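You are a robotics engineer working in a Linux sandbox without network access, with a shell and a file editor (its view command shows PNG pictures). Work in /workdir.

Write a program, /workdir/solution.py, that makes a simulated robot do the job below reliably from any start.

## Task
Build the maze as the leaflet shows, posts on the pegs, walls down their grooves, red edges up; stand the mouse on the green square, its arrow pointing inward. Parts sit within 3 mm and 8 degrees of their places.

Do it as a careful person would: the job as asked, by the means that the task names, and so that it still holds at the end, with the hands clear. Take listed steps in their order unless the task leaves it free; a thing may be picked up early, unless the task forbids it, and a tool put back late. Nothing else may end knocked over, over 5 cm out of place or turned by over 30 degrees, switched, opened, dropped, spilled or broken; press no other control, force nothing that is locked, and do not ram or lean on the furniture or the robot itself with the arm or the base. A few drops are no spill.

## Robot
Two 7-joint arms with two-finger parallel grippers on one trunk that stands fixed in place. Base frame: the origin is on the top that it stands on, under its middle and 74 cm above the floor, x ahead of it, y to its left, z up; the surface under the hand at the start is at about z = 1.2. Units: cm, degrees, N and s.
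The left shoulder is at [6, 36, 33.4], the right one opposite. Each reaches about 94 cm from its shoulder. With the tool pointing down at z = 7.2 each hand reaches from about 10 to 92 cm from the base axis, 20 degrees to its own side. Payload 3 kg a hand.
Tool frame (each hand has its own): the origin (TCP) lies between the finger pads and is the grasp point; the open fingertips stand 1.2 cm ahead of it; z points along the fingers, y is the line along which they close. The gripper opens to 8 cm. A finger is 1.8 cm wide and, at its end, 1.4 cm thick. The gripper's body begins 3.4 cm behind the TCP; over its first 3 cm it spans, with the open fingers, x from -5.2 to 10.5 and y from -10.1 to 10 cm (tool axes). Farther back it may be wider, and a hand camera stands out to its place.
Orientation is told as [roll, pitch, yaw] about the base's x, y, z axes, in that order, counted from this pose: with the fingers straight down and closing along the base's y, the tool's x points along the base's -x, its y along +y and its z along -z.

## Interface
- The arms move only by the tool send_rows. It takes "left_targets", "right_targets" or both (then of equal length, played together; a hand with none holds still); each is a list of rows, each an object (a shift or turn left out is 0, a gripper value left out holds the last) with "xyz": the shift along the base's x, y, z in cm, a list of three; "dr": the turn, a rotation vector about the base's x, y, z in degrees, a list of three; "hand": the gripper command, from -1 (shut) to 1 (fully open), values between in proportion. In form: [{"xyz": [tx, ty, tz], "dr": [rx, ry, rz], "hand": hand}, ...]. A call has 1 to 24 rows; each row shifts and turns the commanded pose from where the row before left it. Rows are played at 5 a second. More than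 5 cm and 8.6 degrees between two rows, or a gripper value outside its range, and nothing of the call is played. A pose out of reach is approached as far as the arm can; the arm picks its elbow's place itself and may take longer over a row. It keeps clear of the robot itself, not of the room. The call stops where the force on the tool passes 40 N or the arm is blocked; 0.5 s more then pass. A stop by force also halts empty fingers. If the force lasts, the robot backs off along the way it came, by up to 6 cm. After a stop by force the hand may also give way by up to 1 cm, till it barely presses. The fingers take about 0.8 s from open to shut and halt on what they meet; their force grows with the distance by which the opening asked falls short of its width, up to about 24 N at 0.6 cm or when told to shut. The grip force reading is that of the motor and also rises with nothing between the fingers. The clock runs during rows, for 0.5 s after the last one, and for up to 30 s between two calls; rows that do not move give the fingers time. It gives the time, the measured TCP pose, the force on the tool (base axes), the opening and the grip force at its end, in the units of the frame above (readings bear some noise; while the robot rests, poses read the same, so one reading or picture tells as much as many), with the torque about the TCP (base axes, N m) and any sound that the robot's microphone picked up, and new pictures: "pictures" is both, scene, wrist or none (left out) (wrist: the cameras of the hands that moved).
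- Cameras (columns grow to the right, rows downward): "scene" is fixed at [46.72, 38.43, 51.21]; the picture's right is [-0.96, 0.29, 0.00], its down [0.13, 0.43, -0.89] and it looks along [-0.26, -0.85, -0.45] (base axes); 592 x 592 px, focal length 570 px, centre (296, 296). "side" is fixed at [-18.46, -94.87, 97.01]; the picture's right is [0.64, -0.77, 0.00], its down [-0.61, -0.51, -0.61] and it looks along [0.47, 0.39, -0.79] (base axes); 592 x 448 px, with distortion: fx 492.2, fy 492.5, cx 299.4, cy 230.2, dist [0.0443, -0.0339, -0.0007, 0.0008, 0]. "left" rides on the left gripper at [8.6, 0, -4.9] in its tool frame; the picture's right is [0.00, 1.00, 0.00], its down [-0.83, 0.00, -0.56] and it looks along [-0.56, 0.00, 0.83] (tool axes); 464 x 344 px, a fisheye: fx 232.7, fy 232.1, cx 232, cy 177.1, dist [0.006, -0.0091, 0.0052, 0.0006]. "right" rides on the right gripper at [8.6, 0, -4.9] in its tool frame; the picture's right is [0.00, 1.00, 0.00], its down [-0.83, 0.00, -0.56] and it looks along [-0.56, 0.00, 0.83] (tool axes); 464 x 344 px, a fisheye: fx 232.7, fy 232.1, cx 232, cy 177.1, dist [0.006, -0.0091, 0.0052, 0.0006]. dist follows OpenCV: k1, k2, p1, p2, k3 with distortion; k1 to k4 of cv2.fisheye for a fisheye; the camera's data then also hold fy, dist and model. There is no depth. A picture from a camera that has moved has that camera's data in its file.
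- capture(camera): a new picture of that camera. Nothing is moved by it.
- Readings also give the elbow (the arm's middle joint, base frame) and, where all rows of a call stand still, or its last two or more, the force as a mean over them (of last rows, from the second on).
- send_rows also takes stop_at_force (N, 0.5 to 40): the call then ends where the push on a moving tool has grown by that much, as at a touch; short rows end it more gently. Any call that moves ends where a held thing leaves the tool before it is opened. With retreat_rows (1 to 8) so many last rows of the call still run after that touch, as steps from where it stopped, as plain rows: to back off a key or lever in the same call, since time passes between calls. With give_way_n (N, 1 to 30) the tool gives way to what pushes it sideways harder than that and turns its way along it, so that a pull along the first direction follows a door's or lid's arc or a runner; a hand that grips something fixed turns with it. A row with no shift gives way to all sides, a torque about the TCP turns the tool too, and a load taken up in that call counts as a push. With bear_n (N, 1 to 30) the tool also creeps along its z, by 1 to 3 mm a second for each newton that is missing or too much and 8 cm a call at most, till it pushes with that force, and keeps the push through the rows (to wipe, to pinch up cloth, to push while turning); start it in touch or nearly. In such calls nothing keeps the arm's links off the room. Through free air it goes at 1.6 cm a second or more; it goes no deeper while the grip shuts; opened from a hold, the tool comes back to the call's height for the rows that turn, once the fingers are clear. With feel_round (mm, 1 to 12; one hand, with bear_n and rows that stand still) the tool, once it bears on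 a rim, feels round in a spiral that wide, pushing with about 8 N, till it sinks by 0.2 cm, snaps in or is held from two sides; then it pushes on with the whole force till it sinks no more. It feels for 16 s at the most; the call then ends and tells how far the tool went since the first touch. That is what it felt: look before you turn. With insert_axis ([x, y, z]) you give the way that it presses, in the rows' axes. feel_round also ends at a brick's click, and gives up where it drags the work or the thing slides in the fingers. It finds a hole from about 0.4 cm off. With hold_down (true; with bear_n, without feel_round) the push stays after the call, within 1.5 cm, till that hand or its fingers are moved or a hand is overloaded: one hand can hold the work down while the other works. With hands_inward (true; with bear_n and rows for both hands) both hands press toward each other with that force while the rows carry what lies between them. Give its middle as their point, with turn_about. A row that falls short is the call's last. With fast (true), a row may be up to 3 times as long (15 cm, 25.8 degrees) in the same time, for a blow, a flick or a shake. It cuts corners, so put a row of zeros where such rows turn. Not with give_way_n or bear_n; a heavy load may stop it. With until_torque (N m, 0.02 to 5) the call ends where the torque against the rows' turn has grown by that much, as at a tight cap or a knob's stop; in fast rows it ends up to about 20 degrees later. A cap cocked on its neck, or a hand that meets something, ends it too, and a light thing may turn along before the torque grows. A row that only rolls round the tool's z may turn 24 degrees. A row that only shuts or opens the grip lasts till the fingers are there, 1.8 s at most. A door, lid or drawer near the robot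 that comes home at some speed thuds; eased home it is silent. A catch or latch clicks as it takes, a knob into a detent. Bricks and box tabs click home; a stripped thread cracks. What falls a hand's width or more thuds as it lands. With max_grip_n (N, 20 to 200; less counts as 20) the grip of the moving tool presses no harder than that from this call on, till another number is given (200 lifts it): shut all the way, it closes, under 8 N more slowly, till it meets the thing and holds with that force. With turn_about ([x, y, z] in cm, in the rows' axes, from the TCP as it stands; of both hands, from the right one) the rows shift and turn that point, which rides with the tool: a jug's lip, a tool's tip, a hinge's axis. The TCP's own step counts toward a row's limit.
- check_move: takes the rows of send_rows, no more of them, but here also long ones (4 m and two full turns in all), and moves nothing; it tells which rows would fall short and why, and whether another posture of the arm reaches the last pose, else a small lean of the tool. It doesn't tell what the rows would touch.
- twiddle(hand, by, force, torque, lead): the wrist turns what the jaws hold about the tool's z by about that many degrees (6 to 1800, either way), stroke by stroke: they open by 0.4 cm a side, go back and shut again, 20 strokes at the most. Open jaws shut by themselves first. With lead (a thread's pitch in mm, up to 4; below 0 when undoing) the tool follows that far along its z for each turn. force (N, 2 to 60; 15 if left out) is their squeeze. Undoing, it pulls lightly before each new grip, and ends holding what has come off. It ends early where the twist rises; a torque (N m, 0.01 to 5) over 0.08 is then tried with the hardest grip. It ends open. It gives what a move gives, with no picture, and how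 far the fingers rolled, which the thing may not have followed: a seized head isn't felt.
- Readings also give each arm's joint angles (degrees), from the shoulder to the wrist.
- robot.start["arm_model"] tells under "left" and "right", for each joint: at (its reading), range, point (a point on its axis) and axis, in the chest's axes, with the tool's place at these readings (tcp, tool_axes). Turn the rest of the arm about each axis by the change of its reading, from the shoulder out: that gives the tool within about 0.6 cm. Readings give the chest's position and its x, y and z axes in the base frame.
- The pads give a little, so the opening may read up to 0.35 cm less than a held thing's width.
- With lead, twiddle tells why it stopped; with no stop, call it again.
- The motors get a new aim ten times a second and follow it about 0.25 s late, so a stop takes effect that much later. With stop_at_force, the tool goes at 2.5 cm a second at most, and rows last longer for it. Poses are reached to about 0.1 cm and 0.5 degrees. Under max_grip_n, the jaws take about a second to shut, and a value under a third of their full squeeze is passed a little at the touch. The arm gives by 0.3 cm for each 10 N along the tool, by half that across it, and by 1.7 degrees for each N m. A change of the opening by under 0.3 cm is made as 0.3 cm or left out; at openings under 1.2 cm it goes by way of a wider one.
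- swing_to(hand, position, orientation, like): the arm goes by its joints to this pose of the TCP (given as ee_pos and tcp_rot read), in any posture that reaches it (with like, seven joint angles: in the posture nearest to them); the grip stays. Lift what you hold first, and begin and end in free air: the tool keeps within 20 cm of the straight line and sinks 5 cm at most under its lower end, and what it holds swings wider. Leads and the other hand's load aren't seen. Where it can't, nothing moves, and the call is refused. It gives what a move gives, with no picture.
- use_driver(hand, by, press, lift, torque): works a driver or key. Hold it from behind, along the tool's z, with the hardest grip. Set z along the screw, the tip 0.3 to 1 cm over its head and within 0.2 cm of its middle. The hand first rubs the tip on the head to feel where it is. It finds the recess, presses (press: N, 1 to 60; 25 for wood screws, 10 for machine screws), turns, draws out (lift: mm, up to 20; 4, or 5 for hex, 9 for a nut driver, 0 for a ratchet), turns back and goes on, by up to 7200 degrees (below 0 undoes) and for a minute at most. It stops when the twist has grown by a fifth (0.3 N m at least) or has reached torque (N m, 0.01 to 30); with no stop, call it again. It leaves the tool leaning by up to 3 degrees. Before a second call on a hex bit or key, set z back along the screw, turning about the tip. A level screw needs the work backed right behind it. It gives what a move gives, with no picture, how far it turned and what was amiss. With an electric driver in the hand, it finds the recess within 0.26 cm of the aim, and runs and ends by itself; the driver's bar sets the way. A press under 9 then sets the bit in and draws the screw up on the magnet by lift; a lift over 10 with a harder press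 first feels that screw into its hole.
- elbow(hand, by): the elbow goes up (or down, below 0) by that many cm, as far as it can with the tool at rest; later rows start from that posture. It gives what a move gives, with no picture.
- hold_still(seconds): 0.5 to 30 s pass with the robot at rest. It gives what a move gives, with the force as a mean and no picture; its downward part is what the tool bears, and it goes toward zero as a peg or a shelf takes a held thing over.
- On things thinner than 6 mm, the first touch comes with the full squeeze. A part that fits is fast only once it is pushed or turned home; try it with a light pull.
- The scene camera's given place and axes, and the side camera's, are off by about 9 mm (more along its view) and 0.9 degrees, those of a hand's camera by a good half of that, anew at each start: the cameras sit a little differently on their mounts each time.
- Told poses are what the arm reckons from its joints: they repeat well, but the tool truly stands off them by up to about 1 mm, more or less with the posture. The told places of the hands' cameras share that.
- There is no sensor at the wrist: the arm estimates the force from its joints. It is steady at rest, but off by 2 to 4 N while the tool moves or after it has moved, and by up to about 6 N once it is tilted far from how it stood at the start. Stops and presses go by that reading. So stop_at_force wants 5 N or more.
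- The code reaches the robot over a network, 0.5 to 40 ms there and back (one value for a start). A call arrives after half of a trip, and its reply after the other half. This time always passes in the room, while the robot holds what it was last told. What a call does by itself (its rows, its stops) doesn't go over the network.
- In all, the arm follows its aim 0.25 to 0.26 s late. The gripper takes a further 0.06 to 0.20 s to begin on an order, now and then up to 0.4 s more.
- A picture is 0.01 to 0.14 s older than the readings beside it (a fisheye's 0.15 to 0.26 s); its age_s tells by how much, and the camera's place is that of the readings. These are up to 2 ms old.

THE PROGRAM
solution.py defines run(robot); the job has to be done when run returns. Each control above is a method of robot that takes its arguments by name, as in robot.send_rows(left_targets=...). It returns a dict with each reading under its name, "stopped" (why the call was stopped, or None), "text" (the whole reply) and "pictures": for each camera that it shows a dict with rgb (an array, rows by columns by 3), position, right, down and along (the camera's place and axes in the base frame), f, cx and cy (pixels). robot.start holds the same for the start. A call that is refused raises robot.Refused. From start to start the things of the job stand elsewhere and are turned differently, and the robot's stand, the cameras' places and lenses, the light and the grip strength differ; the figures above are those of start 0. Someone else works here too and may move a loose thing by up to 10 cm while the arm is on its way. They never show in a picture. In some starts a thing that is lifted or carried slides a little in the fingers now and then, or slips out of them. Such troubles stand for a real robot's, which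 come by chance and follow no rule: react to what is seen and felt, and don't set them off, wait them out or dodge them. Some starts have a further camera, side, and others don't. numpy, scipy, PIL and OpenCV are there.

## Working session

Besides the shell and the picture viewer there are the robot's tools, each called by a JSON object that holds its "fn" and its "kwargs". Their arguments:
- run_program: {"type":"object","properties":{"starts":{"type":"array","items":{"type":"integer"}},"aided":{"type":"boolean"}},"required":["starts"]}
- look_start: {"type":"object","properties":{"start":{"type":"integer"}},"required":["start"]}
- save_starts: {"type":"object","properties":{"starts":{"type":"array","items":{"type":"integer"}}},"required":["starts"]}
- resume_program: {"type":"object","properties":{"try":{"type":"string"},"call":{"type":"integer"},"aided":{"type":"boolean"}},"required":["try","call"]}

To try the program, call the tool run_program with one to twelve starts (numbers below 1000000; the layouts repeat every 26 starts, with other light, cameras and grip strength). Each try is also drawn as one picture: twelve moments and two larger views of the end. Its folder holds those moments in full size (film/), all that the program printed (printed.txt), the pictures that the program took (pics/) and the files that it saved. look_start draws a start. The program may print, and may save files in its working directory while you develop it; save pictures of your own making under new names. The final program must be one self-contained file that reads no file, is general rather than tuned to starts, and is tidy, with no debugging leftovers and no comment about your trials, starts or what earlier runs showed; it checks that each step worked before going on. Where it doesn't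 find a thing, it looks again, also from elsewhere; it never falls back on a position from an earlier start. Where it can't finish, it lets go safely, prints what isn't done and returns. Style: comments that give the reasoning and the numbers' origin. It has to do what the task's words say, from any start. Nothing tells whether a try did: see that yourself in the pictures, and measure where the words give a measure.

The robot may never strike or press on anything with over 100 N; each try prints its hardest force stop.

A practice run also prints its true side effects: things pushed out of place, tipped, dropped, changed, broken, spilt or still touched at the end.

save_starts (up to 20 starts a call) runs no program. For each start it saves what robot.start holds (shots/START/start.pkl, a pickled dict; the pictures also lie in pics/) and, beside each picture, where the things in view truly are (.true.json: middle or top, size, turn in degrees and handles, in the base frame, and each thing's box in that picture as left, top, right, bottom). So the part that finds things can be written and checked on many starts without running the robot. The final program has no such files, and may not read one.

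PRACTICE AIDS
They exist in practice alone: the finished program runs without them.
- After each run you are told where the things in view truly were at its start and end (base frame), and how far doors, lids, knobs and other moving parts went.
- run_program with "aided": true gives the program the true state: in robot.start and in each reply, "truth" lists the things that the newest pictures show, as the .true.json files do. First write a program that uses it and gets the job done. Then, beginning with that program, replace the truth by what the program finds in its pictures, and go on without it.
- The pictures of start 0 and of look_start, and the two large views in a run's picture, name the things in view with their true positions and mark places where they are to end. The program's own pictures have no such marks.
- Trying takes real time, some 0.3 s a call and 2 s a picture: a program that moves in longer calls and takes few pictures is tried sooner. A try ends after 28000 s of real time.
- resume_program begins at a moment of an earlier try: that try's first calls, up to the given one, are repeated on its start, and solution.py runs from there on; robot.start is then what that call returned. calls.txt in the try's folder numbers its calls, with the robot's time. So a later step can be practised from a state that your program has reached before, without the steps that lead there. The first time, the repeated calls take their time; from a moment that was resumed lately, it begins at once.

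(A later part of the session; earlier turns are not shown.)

```bash
cd /workdir && cat src/50_room.py src/60_sight.py
```

```text
# ---------------------------------------------------------------------------
# What is in the way, and ways round it
# ---------------------------------------------------------------------------

# The robot's camera mast (foot, plate and leaning pole) and the back of an arm's base.
MAST = [(np.eye(4), (-3.5, -3.5, 0), (3.5, 3.5, 8.5)), (np.eye(4), (-12, -2.9, 8.5), (7.2, 2.9, 10.5)),
        (shift(z=9) @ turn('y', -10), (-2.5, -2.5, 0), (2.5, 2.5, 90))]
BASE_BACK = (-15.5, -9.5, 0), (-4, 9.5, 7)
# Upright columns as the robot reckons them (felt out with check_move): radius, bottom, top.
MAST_FOOT, BASE_FOOT, BASE_NECK = (4.3, 0, 3.5), (7.15, 4.5, 14.2), (6.0, 0, 33.4)
FOOT_ASIDE = (0.4, 0.65)  # a base's foot lies this far ahead of its axis and toward the mast
FOOT_GUARD = 9.0          # a standing part that is forced nearer to the foot's middle wedges fast under its bulge
# The board is screwed to a bench that stands in a corner of the room.
BOARD_AHEAD = 36.0                   # of the robot, give or take 2 cm
BENCH_BACK, BENCH_END = 38.0, -60.0  # from the board's middle
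# Further along it stand a scrap tray, another kit and that kit's leaflet.
NEIGHBOURS = [((-14, 57, 0), (4, 80, 5)), ((-14, 80, 0), (4, 150, 14)), ((5, 66, 0), (BENCH_BACK, 150, 27))]
# The leaflet leans back by 30 degrees; its frame lies in the middle of its lower edge.
LEAFLET_LEAN, LEAFLET_HALF, LEAFLET_LENGTH = 30.0, 21.5, 30.0
LEAFLET_FOOT = 18.0  # behind the board's middle, give or take a few cm


class Loose:
    """A part that is not built in yet, and from how far it was seen."""

    def __init__(self, kind, frame, seen_from=np.inf):
        self.kind, self.frame, self.seen_from = kind, frame, seen_from
        self.presses = 0  # how often it was pressed toward a seat
        self.escapes = 0  # how often a hand came for it in vain

    @property
    def upright(self):
        return self.frame[2, 2] > 0.998

    @property
    def standing(self):
        """Upright on the table or on the board's floor."""
        return self.upright and min(abs(self.frame[2, 3]), abs(self.frame[2, 3] - FLOOR)) < 0.05

    @property
    def middle(self):
        return middle_of(self.kind, self.frame)


class Room:
    """What is known to be where."""

    def __init__(self, arms):
        self.arms = arms
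        self.feet = np.array([arm.shoulder[:2] + FOOT_ASIDE * np.sign(arm.shoulder[:2] * (1, -1)) for arm in arms])
        self.board = None
        self.leaflet = None
        self.built = []    # slots
        self.loose = []
        self.mishaps = []  # (arm, the tool's pose at which something went wrong)

    def things(self, without=()):
        """The board and all parts as boxes, but for the given slots and loose parts."""
        if self.board is None:
            return []
        half_x, half_y = 1.5 * PITCH + 1, 2 * PITCH + 1
        boxes = [(self.board, (-half_x, -half_y, 0), (half_x, half_y, FLOOR))]
        boxes += [box_of(slot[0], self.board @ seat(slot)) for slot in RIM + self.built if slot not in without]
        boxes += [(self.board @ seat(slot), (-PEG[0], -PEG[0], 0), (PEG[0], PEG[0], PEG[1])) for slot in LEAFLET[0]]
        return boxes + [box for part in self.loose if part not in without for box in solids(part.kind, part.frame)]

    def caps(self):
        """Boxes round all that is red and not a standing loose part."""
        tops = [box_of(slot[0], self.board @ seat(slot)) for slot in RIM + self.built]
        return ([(frame, (x, y, high[2] - CAP), high) for frame, (x, y, _), high in tops]
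                + [box_of(part.kind, part.frame) for part in self.loose if not part.standing])

    def easel(self):
        """The leaflet's stand as a box; as wide as it may be while its place is not known."""
        frame, half = self.leaflet, LEAFLET_HALF
        if frame is None:
            frame, half = ((shift(x=BOARD_AHEAD + LEAFLET_FOOT - 3), 200) if self.board is None else
                           (self.board @ shift(x=LEAFLET_FOOT - 1), LEAFLET_HALF + 6))
        return frame @ turn('y', LEAFLET_LEAN), (0, -half, 0), (16, half, LEAFLET_LENGTH)

    def fixtures(self):
        """The mast, the leaflet and the arms' bases as boxes; four crossed ones make a round foot."""
        boxes, (radius, _, top) = MAST + [self.easel()], BASE_FOOT
        for arm, foot in zip(self.arms, self.feet):
            boxes += [(shift(*arm.shoulder[:2]), (-6, -6, top), (6, 6, arm.shoulder[2])), (shift(*arm.shoulder[:2]), *BASE_BACK)]
            boxes += [(flat(*foot, yaw), (-radius, -3, 0), (radius, 3, top)) for yaw in range(0, 180, 45)]
        return boxes

    def blockers(self, looking=None):
        """The big things that may stand between an arm's camera and the table, as boxes."""
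        boxes = self.fixtures()
        for arm in self.arms:
            middles = arm.links(arm.joints)[1][0]
            boxes += [(pose(place=middle), (-0.8 * radius,) * 3, (0.8 * radius,) * 3) for middle, radius in zip(middles, Arm.LINK_RADII)]
        if looking and looking.held:
            boxes.append(box_of(looking.held.kind, looking.tool @ looking.held.frame))
        return boxes

    def off_feet(self, points):
        """How far points stay outside the guards round the arms' bases."""
        return norm(points[..., None, :2] - self.feet).min() - FOOT_GUARD

    def on_board(self, point):
        x, y, _ = apply(inv(self.board), point)
        return abs(x) < 1.5 * PITCH + 1.3 and abs(y) < 2 * PITCH + 1.3

    def on_table(self, point):
        """Whether a place is on the bench near the board, but not on the board or under the leaflet."""
        x, y, _ = apply(inv(self.board), point)
        under_leaflet = Boxes([self.easel()]).distance(np.r_[point[:2], 1]) < 0
        return -45 < x < BENCH_BACK and BENCH_END < y < NEIGHBOURS[0][0][1] and not self.on_board(point) and not under_leaflet

    def floor(self, point):
        return FLOOR * self.on_board(point)

    def parked(self, arm):
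        """A high posture, turned to the arm's own side as far as the room's wall lets it."""
        options = np.array([[q1, -25, 0, 120, 0, 85, np.clip(q1, -45, 0)] for q1 in range(-70, 1, 10)], float)
        end = -50 if self.board is None else self.board[1, 3] + BENCH_END
        return options[np.argmax(arm.links(options)[0][:, 1, 3] > end + 15)]


class Space:
    """The free space of one arm, with the other in a given posture.

    Gaps are what is left beyond a margin. The robot stops by itself 2 cm short of its own
    body, and keeps a wrist's two balls yet farther from the other arm (felt out with check_move);
    the room's walls and the leaflet are known to about half of 1 cm."""
    OWN_MARGIN, WRIST_MARGINS, ROOM_MARGIN = 2.0, (5.5, 2.3), 1.0
    # On a straight move the arm picks its elbow's place itself, up to 3 cm off the planned one; from wrist to upper arm:
    SWAY = np.array([0, 0, 1, 1.5, 2, 3, 3, 3, 3, 2])

    def __init__(self, room, arm, other_posture, without=()):
        self.room, self.arm = room, arm
        other = next(each for each in room.arms if each is not arm)
        tools, middles = other.links(other_posture)
        self.other = (np.vstack([middles[0], apply(tools[0], [(0, -6, -5), (0, 6, -5), (9, 0, -6), (0, 0, -14), (0, 0, -22)])]),
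                      np.r_[Arm.LINK_RADII, 7, 7, 3, 7, 5])
        self.columns = ([(np.zeros(2), *MAST_FOOT)] + [(foot, *BASE_FOOT) for foot in room.feet]
                        + [(each.shoulder[:2], *BASE_NECK) for each in room.arms])
        self.backs = Boxes((shift(*each.shoulder[:2]), *BASE_BACK) for each in room.arms)
        self.furniture = Boxes(MAST + ([] if room.board is None else [(room.board, *box) for box in NEIGHBOURS]))
        self.easel = Boxes([room.easel()])
        self.things = Boxes(room.things(without))

    def _gap(self, points, radii, sway=0, ease=0):
        own = np.minimum(self.backs.distance(points), (norm(points[..., None, :] - self.other[0]) - self.other[1]).min(-1))
        for middle, radius, bottom, top in self.columns:
            across, over = norm(points[..., :2] - middle) - radius, np.maximum(points[..., 2] - top, bottom - points[..., 2])
            own = np.minimum(own, np.where(over > 0, np.hypot(np.maximum(across, 0), over), across))
        x, y = (BOARD_AHEAD - 3, -np.inf) if self.room.board is None else self.room.board[:2, 3]
        walls = np.minimum(x + BENCH_BACK - points[..., 0], points[..., 1] - y - BENCH_END) - sway
        room = np.minimum(np.minimum(self.furniture.distance(points), walls), self.easel.distance(points) + ease)
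        return (np.minimum(own - self.OWN_MARGIN, room - self.ROOM_MARGIN) - radii).min(-1)

    def hand_gaps(self, tools, shape):
        """For poses of the tool: the gaps of these balls to the big things, to the parts and to the table."""
        points = np.einsum('nij,kj->nki', tools[:, :3, :3], shape[:, :3]) + tools[:, None, :3, 3]
        heights = points[..., 2] - shape[:, 3]
        near, gaps = heights < FLOOR + HEIGHT + 4, np.full(heights.shape, np.inf)
        gaps[near] = self.things.distance(points[near])
        # The fingers go slowly and stop at a touch, so they may pass the leaflet at 0.4 cm.
        ease = (shape[:, 4] - shape[:, 3] + self.ROOM_MARGIN - 0.4) * (shape[:, 2] > -3)
        return self._gap(points, shape[:, 4], ease=ease), (gaps - shape[:, 3]).min(-1), heights.min(-1)

    def link_gaps(self, postures):
        """The gaps of the arm's links, and of its wrist and hand to its own shoulder."""
        tools, middles = self.arm.links(postures)
        radii = Arm.LINK_RADII
        gap = np.minimum(self._gap(middles[:, :10], radii[:10], self.SWAY), (middles[:, :10, 2] - radii[:10]).min(1) - 7)
        hand = np.einsum('nij,kj->nki', tools[:, :3, :3], BULK[:, :3] * self.arm.mirror) + tools[:, None, :3, 3]
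        front, front_radii = np.concatenate([middles[:, :3], hand], 1), np.r_[radii[:3], BULK[:, 3]]
        own = (norm(front[:, :, None] - middles[:, None, 10:]) - front_radii[:, None] - radii[10:]).min((1, 2))
        other = ((norm(middles[:, :2, None] - self.other[0]) - self.other[1]).min(2) - radii[:2] - self.WRIST_MARGINS).min(1)
        return np.minimum(gap, np.minimum(own, other) - self.OWN_MARGIN)

    def postures(self, tool):
        """The clear postures at a pose, and how awkward each is (about 1 for each fault)."""
        postures = self.arm.postures(tool)
        # Each has a twin with joints 1 and 3 half a turn round. From the more wound-up of the two there is hardly a way back.
        postures = postures[np.abs(postures[:, [0, 2]]).sum(1) < 190]
        gap = self.link_gaps(postures)
        postures, gap = postures[gap > 0], gap[gap > 0]
        middles = self.arm.links(postures)[1]
        plane = np.cross(middles[:, 0] - self.arm.shoulder, Z)
        elbow_out = np.abs(((middles[:, 6] - self.arm.shoulder) * plane).sum(1)) / norm(plane)
        return postures, ((np.maximum(1 - self.arm.play(postures) / 15, 0) ** 2).sum(1) + elbow_out / 40
                          + np.maximum(1 - gap / 3, 0) + np.maximum(55 - postures[:, 3], 0) / 15
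                          + np.maximum(30 - middles[:, 6, 2], 0) / 5 + np.maximum(2 - self.arm.freedom(postures) / 0.04, 0)
                          + 1.5 * (np.abs(postures[:, 4]) > 100))

    def distrust(self, tool):
        """The cost of going again to where something went wrong; twice the very same is enough."""
        cost = 0
        for arm, old in self.room.mishaps:
            distance, angle = norm(old[:3, 3] - tool[:3, 3]), angle_between(old, tool)
            if arm is self.arm and distance < 4 and angle < 40:
                cost += 3 if distance < 1 and angle < 8 else 0.5
        return cost if cost < 6 else np.inf

    def descent(self, tools, shape, least=0.15, leeway=0.0):
        """For a line of poses from the lowest up: how awkward they are, and the postures at the highest
        from which the arm can follow them, best first. The hand keeps least off the parts and the
        table; it may use up leeway of the margin round the big things."""
        big, *others = np.min(self.hand_gaps(np.array(tools), shape), 1)
        small = min(*others, 4)
        if big < -leeway or min(others) < least or self.distrust(tools[0]) == np.inf:
            return np.inf, []
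        postures, cost = self.postures(tools[0])
        for tool in tools[1:]:
            higher, higher_cost = self.postures(tool)
            change = np.abs(higher[:, None] - postures).max(-1)
            total = np.where(change < 30, np.maximum(cost, higher_cost[:, None]) + change / 100, np.inf).min(1, initial=np.inf)
            postures, cost = higher[total < np.inf], total[total < np.inf]
        if not len(postures):
            return np.inf, []
        order = np.argsort(cost)
        order = order[cost[order] < cost.min() + 0.5]
        return cost.min() + max(1 - big / 2, 0) + max(1 - small / 0.6, 0) + self.distrust(tools[0]), postures[order]

    def route(self, start, goal, shape, detour, freedom):
        """Postures through which the arm swings clear from start to goal, or None.

        swing_to goes straight by the joints as long as the tool keeps within 20 cm of
        its line and sinks less than 5 cm, so longer legs are cut in halves."""
        def gaps(postures):
            big, small, height = self.hand_gaps(self.arm.links(postures)[0], shape)
            return np.array([np.minimum(big, self.link_gaps(postures)), small, height, self.arm.freedom(postures)]).min(1)

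        def line(first, last):
            return np.linspace(first, last, 3 + int(np.abs(last - first).max() / 3))

        def clear(first, last):
            return (gaps(line(first, last)) > least).all()

        def legs(first, last):
            places = self.arm.links(line(first, last))[0][:, :3, 3]
            astray = norm(places - np.linspace(places[0], places[-1], len(places))).max()
            if astray < 16 and places[:, 2].min() > min(places[0, 2], places[-1, 2]) - 3:
                return [last]
            return legs(first, (first + last) / 2) + legs((first + last) / 2, last)

        # The hand stays over parts that are not known yet, and nowhere comes closer to things than at its ends.
        least = np.minimum(gaps(np.array([start, goal])), (2, 3, HEIGHT + 2, freedom)) - (0.3, 0.3, 0.3, 0.005)
        if not detour and clear(start, goal):
            return legs(start, goal)
        # Clear paths grow from both ends, by way of random postures ever farther off the line, till two of them meet.
        dice, trees = np.random.default_rng(detour), ([[start]], [[goal]])
        for spread in np.geomspace(6, 60, 900):
            via = start + dice.random() * (goal - start) + dice.normal(0, spread, 7)
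            via = np.clip(via, self.arm.range[:, 0] + 8, self.arm.range[:, 1] - 8)
            if via[3] > 35 and (gaps(via[None]) > least).all():
                # From either end itself if that is clear, else from the nearest of its paths.
                paths = [next((path + [via] for path in tree[:1] + sorted(tree[1:], key=lambda path: norm(path[-1] - via))[:2]
                               if clear(path[-1], via)), None) for tree in trees]
                if all(paths):
                    path = paths[0] + paths[1][-2::-1]
                    return sum(map(legs, path, path[1:]), [])
                for tree, path in zip(trees, paths):
                    tree += [path] if path else []
        return None


# ---------------------------------------------------------------------------
# Finding things in a picture
# ---------------------------------------------------------------------------

LEVEL = np.array([1, 1, 0.01, 0.01, 0.01, 10])  # how a part that stands on the table may lie off a guess
# The share of its top's edges that makes a part sure; the cap of a wall that lies flat reaches about 0.7.
SURE = {'post': 0.6, 'wall': 0.8, 'mouse': 0.6}


def find_board(view):
    """The board's pose, guessed from its two printed squares and fitted by its edges; or None."""
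    (red, green, blue), hue = view.rgb.astype(float).transpose(2, 0, 1), view.tint
    yellow = (hue < -15) & (green < red) & (blue < 0.35 * green)
    masks = (hue < -40) & (green > 1.2 * red), cv2.dilate(yellow.astype(np.uint8), np.ones((3, 3))) > 0
    starts, goals = ([frame[:3, 3] + FLOOR * Z for frame, length, width in view.patches(mask, FLOOR)
                      if SQUARE < width and length < 3 * SQUARE] for mask in masks)
    eye, across = view.camera[:3, 3], node(*CHEQUERED_CELL) - node(*GREEN_CELL)
    for start, goal in itertools.product(starts, goals):
        # The known distance of the squares makes up for the camera's uncertain height.
        scale = norm(across) / norm(goal - start)
        if abs(scale - 1) < 0.15:
            yaw = np.degrees(np.arctan2(*(goal - start)[1::-1]) - np.arctan2(*across[1::-1]))
            guess = pose(place=eye + ((start + goal) / 2 - eye) * scale - FLOOR * Z) @ turn('z', yaw)
            board, share = fit([view], BOARD_EDGES, guess, [1, 1, 1, 1.5, 1.5, 2], (6, 4, 3, 2, 2), rim_boxes(guess))
            note('board share', share, untwist(board).round(2)) #DEV
            if share > 0.55:
                return board
    return None


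def rim_boxes(board):
    return [box_of(slot[0], board @ seat(slot)) for slot in RIM]


def fit_standing(view, kind, guess, blockers):
    """The pose of a part that stands near guess, and the share of its top's edges that agree."""
    return fit([view], TOP_EDGES[kind], guess, LEVEL, (max(2, 0.35 * view.scale(guess)), 2, 2), blockers)


def outline(kind, frame, margin=0.0):
    """Points round the top of a part."""
    half_x, half_y = np.add(HALF[kind], margin)
    return apply(frame, [(x * half_x, y * half_y, TALL[kind]) for x in (-1, -0.5, 0, 0.5, 1) for y in (-1, 1)])


def guess_standing(view, reds, floor):
    """Red patches of a cap's size, and red marks beside a blue patch, as (kind, poses to try)."""
    noses = [frame for frame, length, width in view.patches(view.blues, floor + 0.5) if 1.5 < width and length < 8]
    for frame, length, width in view.patches(reds, floor + TALL['mouse']):
        for nose in noses:
            if 0.7 < width and length < 2.8 and 1.2 < apart(frame, nose) < 3.6:
                yaw = np.degrees(np.arctan2(*(nose - frame)[1::-1, 3]))
                yield 'mouse', [flat(*frame[:2, 3], yaw + more, floor) @ shift(x=-BLOCK_AT) for more in (0, -20, 20)]
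    for frame, length, width in view.patches(reds, floor + HEIGHT):
        frame = shift(z=floor) @ frame
        blur = 2 / view.scale(frame)
        if 7 < length < 9.5 + blur and width < 1.7 + blur:
            yield 'wall', [frame]
        elif 1.0 < width and length < 2.4 + blur:
            yield 'post', [frame @ turn('z', yaw) for yaw in (0, 30, 60)]  # too small for its patch to tell its turn


def find_standing(view, floor, wanted, blockers, caps):
    """The parts that stand on a floor, in full view at places that are wanted, as
    (kind, pose). The red of caps, which are known to be something else, is left out."""
    reds, found = view.reds.copy(), []
    reds[reds > 0] = ~view.covered(np.argwhere(reds)[:, ::-1], caps, 0.25)
    for kind, guesses in guess_standing(view, reds, floor):
        # The mouse's arrow, or a piece of a wall's cap, must not pass for a post.
        taken = Boxes(box_of(*each) for each in found).distance(guesses[0][:3, 3] + Z) < 0.3
        margin = 0.3 if kind == 'post' else -1.0 if kind == 'mouse' else -0.3
        if not taken and wanted(guesses[0][:3, 3]) and view.shows(outline(kind, guesses[0], margin), blockers).all():
            frame, share = max((fit_standing(view, kind, guess, blockers) for guess in guesses), key=lambda result: result[1])
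            note('  seen', kind, frame[:3, 3].round(2), round(yaw_of(frame), 1), round(share, 2)) #DEV
            if share > SURE[kind]:
                found.append((kind, frame))
    return found


def find_leaflet(view, board):
    """The leaflet's frame, from where its sides stand out against the wood; or None."""
    guess = board @ shift(x=LEAFLET_FOOT)
    lean, across, up = turn('y', LEAFLET_LEAN), np.arange(-32, 32, 0.2), np.linspace(2, 12, 11)
    pixels = view.project(apply(guess @ lean, [[(0, y, z) for y in across] for z in up]))
    red, _, blue = view.sample(view.rgb, pixels).astype(float).transpose(2, 0, 1)
    paper = np.median(blue / (red + 1), 0)  # white, grey and black have twice the wood's share of blue
    span, rim = round(2 * LEAFLET_HALF / 0.2), 8
    step = np.convolve(paper, np.repeat([1, -1], rim), 'same')
    start = rim + np.argmax(step[rim:-span - rim] - step[span + rim:-rim])
    guess = guess @ shift(y=across[start] + LEAFLET_HALF)
    edges = moved(np.concatenate([edge(side * LEAFLET_HALF, Z, np.linspace(1, 13, 25), side, -X, NONE, PALE)
                                  for side in (Y, -Y)]), lean)
    frame, share = fit([view], edges, guess, [1, 1, 0.01, 0.01, 0.01, 1], (6, 4, 2, 2), rim_boxes(board))
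    note('leaflet', untwist(inv(board) @ frame).round(2), round(share, 2)) #DEV
    return frame if share > 0.5 else None


def fit_held(view, held, tool):
    """The pose of a held part in the frame of the tool that holds it, the share of
    its edges that agree, and whether it has slid.

    The pads leave it free only to slide along them and to swivel between them. A free fit
    always agrees a little better, so it counts only if it is good, clearly better and clearly elsewhere."""
    upright = held.grip.upright
    edges, top = (moved(each[held.kind], held.expected) for each in (ALL_EDGES if upright else FALLEN_EDGES, TOP_EDGES))
    fingers = finger_boxes(tool, held.width)

    def fit_from(start, coarse, fine):
        if upright:
            start, _ = fit([view], top, start, coarse, (10, 6, 4), fingers)
        return fit([view], edges, start, fine, (4, 3, 2, 2) if upright else (8, 6, 4, 3, 2), fingers)

    firm, share = fit_from(tool, *[(0.15, 0.1, 0.15, 0.3, 0.3, 0.3)] * 2)
    starts = [shift(z=-drop) @ tool @ turn('y', swivel) for drop in (0, 0.6, 1.2) for swivel in (0, -10, 10)]
    if held.kind == 'wall' and share < 0.6:  # its long sides alone reach about that, wherever it is along them
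        starts += [pose(place=along * (tool @ held.expected)[:3, 0]) @ tool for along in (-2.4, -1.6, -0.8, 0.8, 1.6, 2.4)]
    free, free_share = max((fit_from(start, (0.5, 0.1, 0.5, 0.3, 5, 0.3), (0.3, 0.1, 0.3, 0.3, 5, 0.3)) for start in starts),
                           key=lambda result: result[1])
    corners = outline(held.kind, held.expected)
    slid = (free_share > max(share + 0.15, (SURE[held.kind] - 0.1) * upright)
            and norm(view.project(apply(free, corners)) - view.project(apply(firm, corners))).max() > 2)
    note('held', untwist(inv(tool @ held.expected) @ (free if slid else firm) @ held.expected).round(2), round(share, 2), round(free_share, 2), 'SLID' * int(slid)) #DEV
    return inv(tool) @ (free if slid else firm) @ held.expected, free_share if slid else share, slid


# ---------------------------------------------------------------------------
# Finding parts that have fallen
# ---------------------------------------------------------------------------

def strange(view, known):
    """For every second row and column: 1 where an unknown part shows, -1 where the
    table or the board does, and 0 where that is unclear or one of the known boxes shows.

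    Upward faces are bright and neutral, with 1.5 to 1.7 times the wood's share of blue;
    upright faces are dim and take on the wood's colour; the board is under a quarter as bright as the wood."""
    red, _, blue = view.colours[:, ::2, ::2]
    hue, lit = view.tint[::2, ::2], view.lit[::2, ::2] > 0
    wood = lit & (blue < 0.7 * red) & (red > 40) & (np.abs(hue) < 10)
    if wood.sum() < 300:
        wood = lit & (hue > 20)
        blue = blue / 0.55
    else:
        blue = blue / np.median(blue[wood] / red[wood])
    bright = np.percentile(red[wood], 70) if wood.any() else 140
    signs = -1.0 * ((blue < 1.17 * red) | (blue < 0.55 * bright) | (hue < -15))
    signs[((blue > 1.38 * red) & (blue > bright) & (hue > -15)) | (view.reds | view.blues)[::2, ::2] > 0] = 1
    signs = cv2.morphologyEx(signs, cv2.MORPH_CLOSE, np.ones((3, 3))) * lit  # over a post's dark groove
    signs[signs != 0] *= ~view.covered(2 * np.argwhere(signs)[:, ::-1], view.hand() + known, 0.2)
    return signs.astype(np.float32)


def faces(low, high):
    """Rows of a point on a box's faces and its normal, which is as long as its share of the area."""
    middle, half, rows = np.add(high, low) / 2, np.subtract(high, low) / 2, []
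    for axis, sign in itertools.product(range(3), (1, -1)):
        counts = np.where(np.arange(3) == axis, 1, np.ceil(half / 0.4)).astype(int)
        grid, normal = (np.array(list(np.ndindex(*counts))) * 2 + 1 - counts) * half / counts, sign * np.eye(3)[axis]
        rows += [np.r_[middle + point + half * normal, normal * 4 * half.prod() / half[axis] / len(grid)] for point in grid]
    return np.array(rows)


def skin(kind):
    """The same for a part. Of the mouse, only the bare circuit board and the block have any area: its wheels are black."""
    half_x, half_y = WALL_BODY if kind == 'wall' else HALF[kind][0], HALF[kind][1]
    if kind != 'mouse':
        return faces((-half_x, -half_y, 0), (half_x, half_y, HEIGHT))
    plate = faces((-half_x, -PLATE[0][1], PLATE_FACES[0]), (half_x, PLATE[0][1], PLATE_FACES[1]))
    bare = (np.abs(plate[:, 1]) < np.interp(plate[:, 0], *np.transpose(PLATE))) & ((plate[:, 0] > BLOCK_AT + BLOCK_HALF) | (plate[:, 5] < 0))
    block = faces((BLOCK_AT - BLOCK_HALF, -BLOCK_HALF, PLATE_FACES[1]), (BLOCK_AT + BLOCK_HALF, BLOCK_HALF, TALL[kind]))
    wheels = faces(AXLE - (0.8, half_y, AXLE[2]), AXLE + (0.8, half_y, AXLE[2])) * np.repeat([1, 0], 3)
    return np.vstack([plate[bare], block[(block[:, 4] == 0) & (block[:, 5] >= 0)], wheels])


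def cover(views, signs, kind, seed, things):
    """The pose near seed in which a part covers most of what is strange in these pictures and
    least of the table, and that area. The best poses of each round, shaken ever less, make the next."""
    points, normals = np.hsplit(skin(kind) - (0, 0, TALL[kind] / 2, 0, 0, 0), 2)
    maps = [cv2.GaussianBlur(each, (0, 0), 0.8) for each in signs]

    def areas(turns, middles):
        placed, facing = points @ turns.transpose(0, 2, 1) + middles[:, None], normals @ turns.transpose(0, 2, 1)
        total = 0
        for view, image in zip(views, maps):
            rays = view.camera[:3, 3] - placed
            seen = np.maximum((facing * rays).sum(-1) / norm(rays), 0)
            total = total + (seen * view.sample(image, view.project(placed) / 2)).sum(1) / len(views)
        # It rests on the table or on something, within nothing, and within half a wall's length of seed.
        heights = np.minimum(things.distance(placed[:, ::5]), placed[:, ::5, 2]).min(1)
        return total - 3 * np.abs(heights) - 3 * np.maximum(norm(middles - seed) - 4, 0)

    dice, count = np.random.default_rng(0), 400
    leans = dice.normal(0, 30, (count, 2)) * (dice.random((count, 2)) < 0.4)
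    leans[:, 0] += dice.choice((0, 90, 180), count, p=(0.2, 0.4, 0.4) if kind == 'mouse' else (0.15, 0.85, 0))
    turns = Rotation.from_euler('xyz', np.c_[leans, dice.uniform(0, 360, count)], degrees=True)
    middles = seed + dice.normal(0, 1, (count, 3))
    for shake in np.geomspace(1, 0.05, 16):
        best = np.repeat(np.argsort(-areas(turns.as_matrix(), middles))[:20], 8)
        turns = Rotation.from_rotvec(dice.normal(0, 14 * shake, (len(best), 3)), degrees=True) * turns[best]
        middles = middles[best] + dice.normal(0, 0.7 * shake, (len(best), 3))
    area = areas(turns.as_matrix(), middles)
    return pose(turns[area.argmax()].as_matrix(), middles[area.argmax()]) @ shift(z=-TALL[kind] / 2), area.max()


def fit_fallen(views, kind, guess, blockers, leeway):
    """The pose of a part that lies about at guess, and the share of its edges that agree.
    One that lies flat can only shift and turn on its floor; any other by about leeway in cm."""
    up = np.abs(guess[2, :3]) > 0.9999
    spread = np.r_[np.where(up, 0.01, 0.5), np.where(up, 6, 0.01)] if up.any() else np.repeat([leeway, 15 * leeway], 3)
    return fit(views, FALLEN_EDGES[kind], guess, spread, (4, 3, 2, 2), blockers)


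def find_fallen(views, seed, floor, things, blockers):
    """The part that lies at seed, as (kind, pose); or None. The first of things is the board."""
    blockers = things[1:] + blockers
    signs = [strange(view, blockers) for view in views]
    near = Boxes(box for box in things if Boxes([box]).distance(seed) < 9)
    round_seed = seed + np.mgrid[-2:2:9j, -2:2:9j, 0:0:1j].reshape(3, 9, 9).T
    blue = np.mean([view.sample(view.blues[::2, ::2] * each, view.project(round_seed) / 2) for view, each in zip(views, signs)])
    kinds = ['mouse'] if blue > 0.05 else ['post', 'wall']
    (guess, area), kind = max(((cover(views, signs, kind, seed, near), kind) for kind in kinds), key=lambda result: result[0][1])
    # Only the edges tell top from foot and nose from tail. Most parts come to lie flat, so that is believed sooner.
    results, pivot = [], PLATE_FACES[0] if kind == 'mouse' else HEIGHT / 2
    for end in [guess] + [guess @ shift(z=pivot) @ turn(axis, 180) @ shift(z=-pivot) for axis in ('xyz' if kind == 'mouse' else 'x')]:
        results.append(fit_fallen(views, kind, end, blockers, 0.4))
        frame, share = fit_fallen(views, kind, laid_flat(kind, end, floor), blockers, 0.4)
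        results.append((frame, share + 0.06))
    frame, share = max(results, key=lambda result: result[1])
    note('fallen', kind, middle_of(kind, frame).round(2), frame[2, :3].round(2), 'area', round(area, 1), 'shares', [round(float(each), 2) for _, each in results]) #DEV
    return (kind, frame) if area > 1.2 and share > 0.45 else None
```

```bash
cd /workdir && cat src/70_survey.py
```

```text
# ---------------------------------------------------------------------------
# Getting to know the bench
# ---------------------------------------------------------------------------

ALOFT = FLOOR + HEIGHT + 4  # a hand that is not at work on the table stays this high
LOOK_DOWN = pose(np.array([Y, X, -Z]).T)  # a camera that looks straight down, as it does from an unturned hand


class Surveyor:
    """Moves the arms about and keeps the room's picture up to date."""

    def __init__(self, robot):
        self.arms = [Arm(robot, 'right'), Arm(robot, 'left')]
        self.room = Room(self.arms)
        self.sightings = []  # (arm, its tool's pose, the board's pose in its camera's frame)
        self.hints = []      # places where a part was last, before it fell or vanished

    def other(self, arm):
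        return self.arms[arm is self.arms[0]]

    def space(self, arm, without=()):
        """The arm's free space once the other arm is parked."""
        return Space(self.room, arm, self.room.parked(self.other(arm)), without)

    def travel(self, arm, postures):
        """Swings to the nearest of these postures that there is a way to."""
        space = Space(self.room, arm, self.other(arm).joints)
        goals = sorted(postures, key=lambda goal: norm(goal - arm.joints))
        for attempt in range(6):
            # The robot may refuse a leg that seems clear: then another goal is tried, and a roundabout way.
            freedom = 0.05 if arm.held and attempt < 4 else 0
            way = space.route(arm.joints, goals[5 * attempt % len(goals)], arm.shape(), attempt // 2 % 2 * attempt, freedom)
            if way and all(map(arm.swing, way)):
                return
        raise Failed(f'no clear way for the {arm.side} arm')

    def is_parked(self, arm):
        return np.abs(arm.joints - self.room.parked(arm)).max() < 12

    def park(self, arm):
        if not self.is_parked(arm):
            self.travel(arm, [self.room.parked(arm)])

    def go(self, arm, postures):
        self.park(self.other(arm))
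        self.travel(arm, postures)

    def outlooks(self, arm, point, distance, headings=range(0, 360, 30), leans=(0, 17, 34)):
        """The ways to look down at a point, as (cost, the tool's pose, postures), best first."""
        space, found = self.space(arm), []
        for heading, lean in itertools.product(headings, leans):
            tool = flat(*point[:2], heading) @ turn('y', -lean) @ shift(z=distance) @ LOOK_DOWN @ inv(arm.mount)
            cost, postures = space.descent([tool], arm.shape(), least=ALOFT)
            if cost < np.inf:
                found.append((cost + lean / 30 + norm(postures - arm.joints).min() / 100, tool, postures))
        return sorted(found, key=lambda option: option[0])

    def look_from(self, arm, postures):
        if arm.held is None and arm.opening > 4:
            arm.jaws(2)  # open fingers hide more
        self.go(arm, postures)
        return arm.look()

    # -- the board and the cameras --

    def locate_board(self):
        """Looks along the bench till the board shows."""
        for arm in self.arms:
            # Up and back is away from the leaflet and the wall behind it, wherever they are.
            x, _, z = arm.tool[:3, 3]
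            arm.move(shift(x=min(50 - x, 0), z=max(38 - z, 0)) @ arm.tool, 4)
        right, left = self.arms
        for arm, y in ((right, -25), (right, -45), (right, 0), (left, 25), (left, 0)):
            for _, _, postures in self.outlooks(arm, (BOARD_AHEAD, y), 48)[:1]:
                with contextlib.suppress(Failed):
                    view = self.look_from(arm, postures)
                    self.room.board = find_board(view)
                if self.room.board is not None:
                    self.record(arm, view, self.room.board)
                    return arm
        raise Failed('the board is not to be seen')

    def record(self, arm, view, board):
        """Takes in a sighting of the board and works out anew where the board is and how the cameras sit."""
        self.sightings.append((arm, view.tool, inv(view.camera) @ board))
        guess = self.room.board

        def unpack(x):
            return (flat(guess[0, 3] + x[0], guess[1, 3] + x[1], yaw_of(guess) + x[2]),
                    {each: each.told_mount @ twist(six) for each, six in zip(self.arms, x[3:].reshape(2, 6))})

        def misses(x):
            # Told poses agree to about 0.04 cm and 0.1 degrees; a mount is off by about 0.6 cm and 0.6 degrees.
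            found, mounts = unpack(x)
            return np.concatenate([untwist(inv(found) @ tool @ mounts[each] @ seen) / np.repeat([0.04, 0.1], 3)
                                   for each, tool, seen in self.sightings] + [x[3:] / 0.6])

        start = np.concatenate([np.zeros(3)] + [untwist(inv(each.told_mount) @ each.mount) for each in self.arms])
        result = least_squares(misses, start, loss='soft_l1', f_scale=2)
        self.room.board, mounts = unpack(result.x)
        note('adjust', untwist(self.room.board).round(3), result.x[3:].round(3), result.fun[-18:-12].round(1)) #DEV
        for each in self.arms:
            each.mount = mounts[each]
        view.mount = arm.mount

    def calibrated(self, arm):
        return sum(each is arm for each, _, _ in self.sightings) >= 3

    def calibrate(self, arm):
        """Three sightings of the board with the hand turned well apart fix a camera's mount."""
        tried = [tool for each, tool, _ in self.sightings if each is arm]
        while not self.calibrated(arm):
            middle = self.room.board[:2, 3]
            nearer = (arm.shoulder[:2] - middle) * max(1 - 65 / norm(arm.shoulder[:2] - middle), 0)
            options = [(tool, postures) for _, tool, postures in self.outlooks(arm, middle + nearer, 32, leans=(17, 34) if tried else (0, 17))
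                       if all(norm(untwist(inv(old) @ tool)[3:]) > 55 for old in tried)]
            if not options:
                raise Failed(f'the {arm.side} camera cannot be calibrated')
            tried.append(options[0][0])
            with contextlib.suppress(Failed):
                view = self.look_from(arm, options[0][1])
                board = find_board(view)
                if board is None:
                    board = self.sight_board(arm, view, reach=6)
                if board is not None:
                    self.record(arm, view, board)

    def sight_board(self, arm, view, reach=3, near=np.eye(4)):
        """The board's pose as this picture shows it, best around a place on the board; or None."""
        blockers = self.room.blockers(arm) + self.room.things()[1:]
        spread = np.repeat([0.1, 0.15], 3) * reach / 3
        frame, share = fit([view], moved(BOARD_EDGES, inv(near)), self.room.board @ near, spread, (reach, 3, 2, 2), blockers)
        note('sight board', round(share, 2), untwist(inv(self.room.board @ near) @ frame).round(3)) #DEV
        return frame @ inv(near) if share > 0.55 else None

    def locate_leaflet(self, arm):
        for _, tool, postures in self.outlooks(arm, self.room.board[:2, 3] + (12, 0), 40, headings=(0, -20, 20), leans=(34,)):
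            with contextlib.suppress(Failed):
                view = self.look_from(arm, postures)
                board = self.sight_board(arm, view)
                if board is not None:
                    self.record(arm, view, board)
                self.room.leaflet = find_leaflet(view, self.room.board)
            if self.room.leaflet is not None:
                return

    # -- the loose parts --

    def observe(self, arm, view):
        """Brings the list of standing loose parts up to date with a picture."""
        room, eye, blockers = self.room, view.camera[:3, 3], self.room.blockers(arm)
        built = Boxes(box_of(slot[0], room.board @ seat(slot)) for slot in RIM + room.built)

        def steep(point):  # the steeper the view, the better it tells a place
            return norm(point[:2] - eye[:2]) < 1.5 * eye[2]

        found = find_standing(view, 0, lambda point: steep(point) and room.on_table(point), blockers, room.caps())
        if self.missing():
            found += find_standing(view, FLOOR, lambda point: steep(point) and room.on_board(point) and built.distance(point + Z) > 0.7,
                                   blockers, room.caps())
        unseen = [part for part in room.loose if part.standing]
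        for kind, frame in found:
            distance = norm(frame[:3, 3] - eye)
            # Two parts cannot overlap, so a wall that does is the known one, shifted along its length.
            known = [part for part in unseen if part.kind == kind and (
                apart(part.frame, frame) < 1.5 or Boxes(solids(kind, frame)).distance(apply(part.frame, CLOUD[kind])).min() < -0.4)]
            if not known:
                room.loose.append(Loose(kind, frame, distance))
                note('new', kind, frame[:3, 3].round(1), round(yaw_of(frame))) #DEV
                continue
            part = known[0]
            unseen.remove(part)
            if distance < part.seen_from + 5 or apart(part.frame, frame) > distance / 40:
                part.frame, part.seen_from = nearest_alike(kind, frame, part.frame), distance
        for part in unseen:
            # Even in a glare its top keeps a tint of over 10.
            marks = apply(part.frame, [(BLOCK_AT * (part.kind == 'mouse'), y, TALL[part.kind]) for y in (-0.5, 0, 0.5)])
            if (steep(part.middle) and view.shows(outline(part.kind, part.frame), blockers + room.things([part])[1:]).all()
                    and view.sample(view.tint, view.project(marks)[None]).max() < 10):
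                self.lose(part)

    def lose(self, part):
        note('gone', part.kind, part.middle.round(1)) #DEV
        self.room.loose.remove(part)
        self.hints.append(part.middle)

    def missing(self):
        """How many of the parts still needed are not known to be anywhere."""
        needed = [slot[0] for step in LEAFLET for slot in step if slot not in self.room.built]
        known = [part.kind for part in self.room.loose] + [arm.held.kind for arm in self.arms if arm.held]
        return sum(max(needed.count(kind) - known.count(kind), 0) for kind in HALF)

    def handicap(self, arm):
        """What it costs to get an arm ready."""
        return 0.6 * (not self.is_parked(self.other(arm))) + 0.8 * (not self.calibrated(arm))

    def looks_at(self, point, distance):
        """Pictures of a point from above, the handiest first, each from well off the others; as (arm, view)."""
        options = [(cost + self.handicap(arm), arm, tool, postures) for arm in self.arms
                   for cost, tool, postures in self.outlooks(arm, point, distance)]
        eyes, faults = [], 0
        for _, arm, tool, postures in sorted(options, key=lambda option: option[0]):
            eye = (tool @ arm.mount)[:3, 3]
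            if faults < 3 and all(norm(eye - other) > 0.4 * distance for other in eyes):
                eyes.append(eye)
                try:
                    self.calibrate(arm)
                    view = self.look_from(arm, postures)
                except Failed:
                    faults += 1
                    continue
                board = self.sight_board(arm, view) if distance > 35 else None
                if board is not None:
                    self.record(arm, view, board)
                self.observe(arm, view)
                yield arm, view

    def oddities(self, view, blockers):
        """The places on the bench where a picture shows something unknown of a part's size, the largest first."""
        room, eye = self.room, view.camera[:3, 3]
        signs = strange(view, room.things()[1:] + blockers)
        found = []
        for frame, length, width in view.patches(np.kron(signs > 0, np.ones((2, 2))), FLOOR + 0.6):
            point = frame[:3, 3] + (FLOOR + 0.6) * Z
            if (0.6 < width < 9 and 1.2 < length < 16 and norm(point[:2] - eye[:2]) < eye[2]
                    and (room.on_table(point) or room.on_board(point)) and room.off_feet(point) > -0.5):
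                found.append((length * width, point))
        return [point for _, point in sorted(found, key=lambda each: -each[0])]

    def inspect(self, point):
        """Finds out what lies at a place, from up to four sides."""
        views = []
        for arm, view in itertools.islice(self.looks_at(point, 21), 4):
            if not views:
                near = [odd for odd in self.oddities(view, self.room.blockers(arm)) if norm(odd - point) < 5]
                if not near or not self.missing():
                    return
                point = near[0]
            views.append(view)
        if len(views) > 1:
            dump('fallen', views, point, self.room.floor(point), self.room.things(), self.room.fixtures()) #DEV
            found = find_fallen(views, point, self.room.floor(point), self.room.things(), self.room.fixtures())
            if found:
                self.room.loose.append(Loose(*found))

    def search(self):
        """Looks over the bench till all parts are found: at the hints, to either side of the board, and then
        wherever least has shown so far. Where there are hints, it also follows up what may be a fallen part."""
        room = self.room
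        hints, self.hints, inspected = self.hints, [], []
        grid = apply(room.board, list(itertools.product(range(-32, 33, 4), range(-56, 57, 4), [TALL['mouse']])))
        grid = np.array([point for point in grid if (room.on_table(point) or room.on_board(point)) and room.off_feet(point) > 0])
        places = [(point, 30) for point in hints] + [(apply(room.board, side * Y), 42) for side in (-33, 33)]
        doubt = np.ones(len(grid))
        for point, distance in places + [(None, 36)] * 6 + [(None, 28)] * 20:
            if not self.missing():
                break
            if point is None:
                near = norm(grid[:, None] - grid) < distance / 3
                best = np.argmax(near @ doubt)
                point = grid[best]
                doubt[near[best]] *= 0.6  # or a place that cannot be seen would be chosen for ever
            for arm, view in itertools.islice(self.looks_at(point, distance), 1):
                # The nearer a place that shows, the less likely a part is overlooked there.
                blockers, ranges = room.blockers(arm), norm(grid - view.camera[:3, 3])
                doubt *= np.where(view.shows(grid, blockers + room.things()), np.minimum(ranges / 60, 1) ** 3, 1)
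                note('search', point.round(), distance, 'missing', self.missing(), 'doubt', doubt.sum().round(1)) #DEV
                if hints:
                    self.follow_up(view, blockers, inspected)
        self.hints = []

    def follow_up(self, view, blockers, inspected):
        """Inspects a picture's oddities, each twice at the most: one patch may be two parts that touch."""
        def visits(point):
            return sum(norm(point - old) < 2 for old in inspected)

        for _ in range(3):
            point = min(self.oddities(view, blockers), key=visits, default=None) if self.missing() else None
            if point is not None and visits(point) < 2:
                inspected.append(point)
                self.inspect(point)
```

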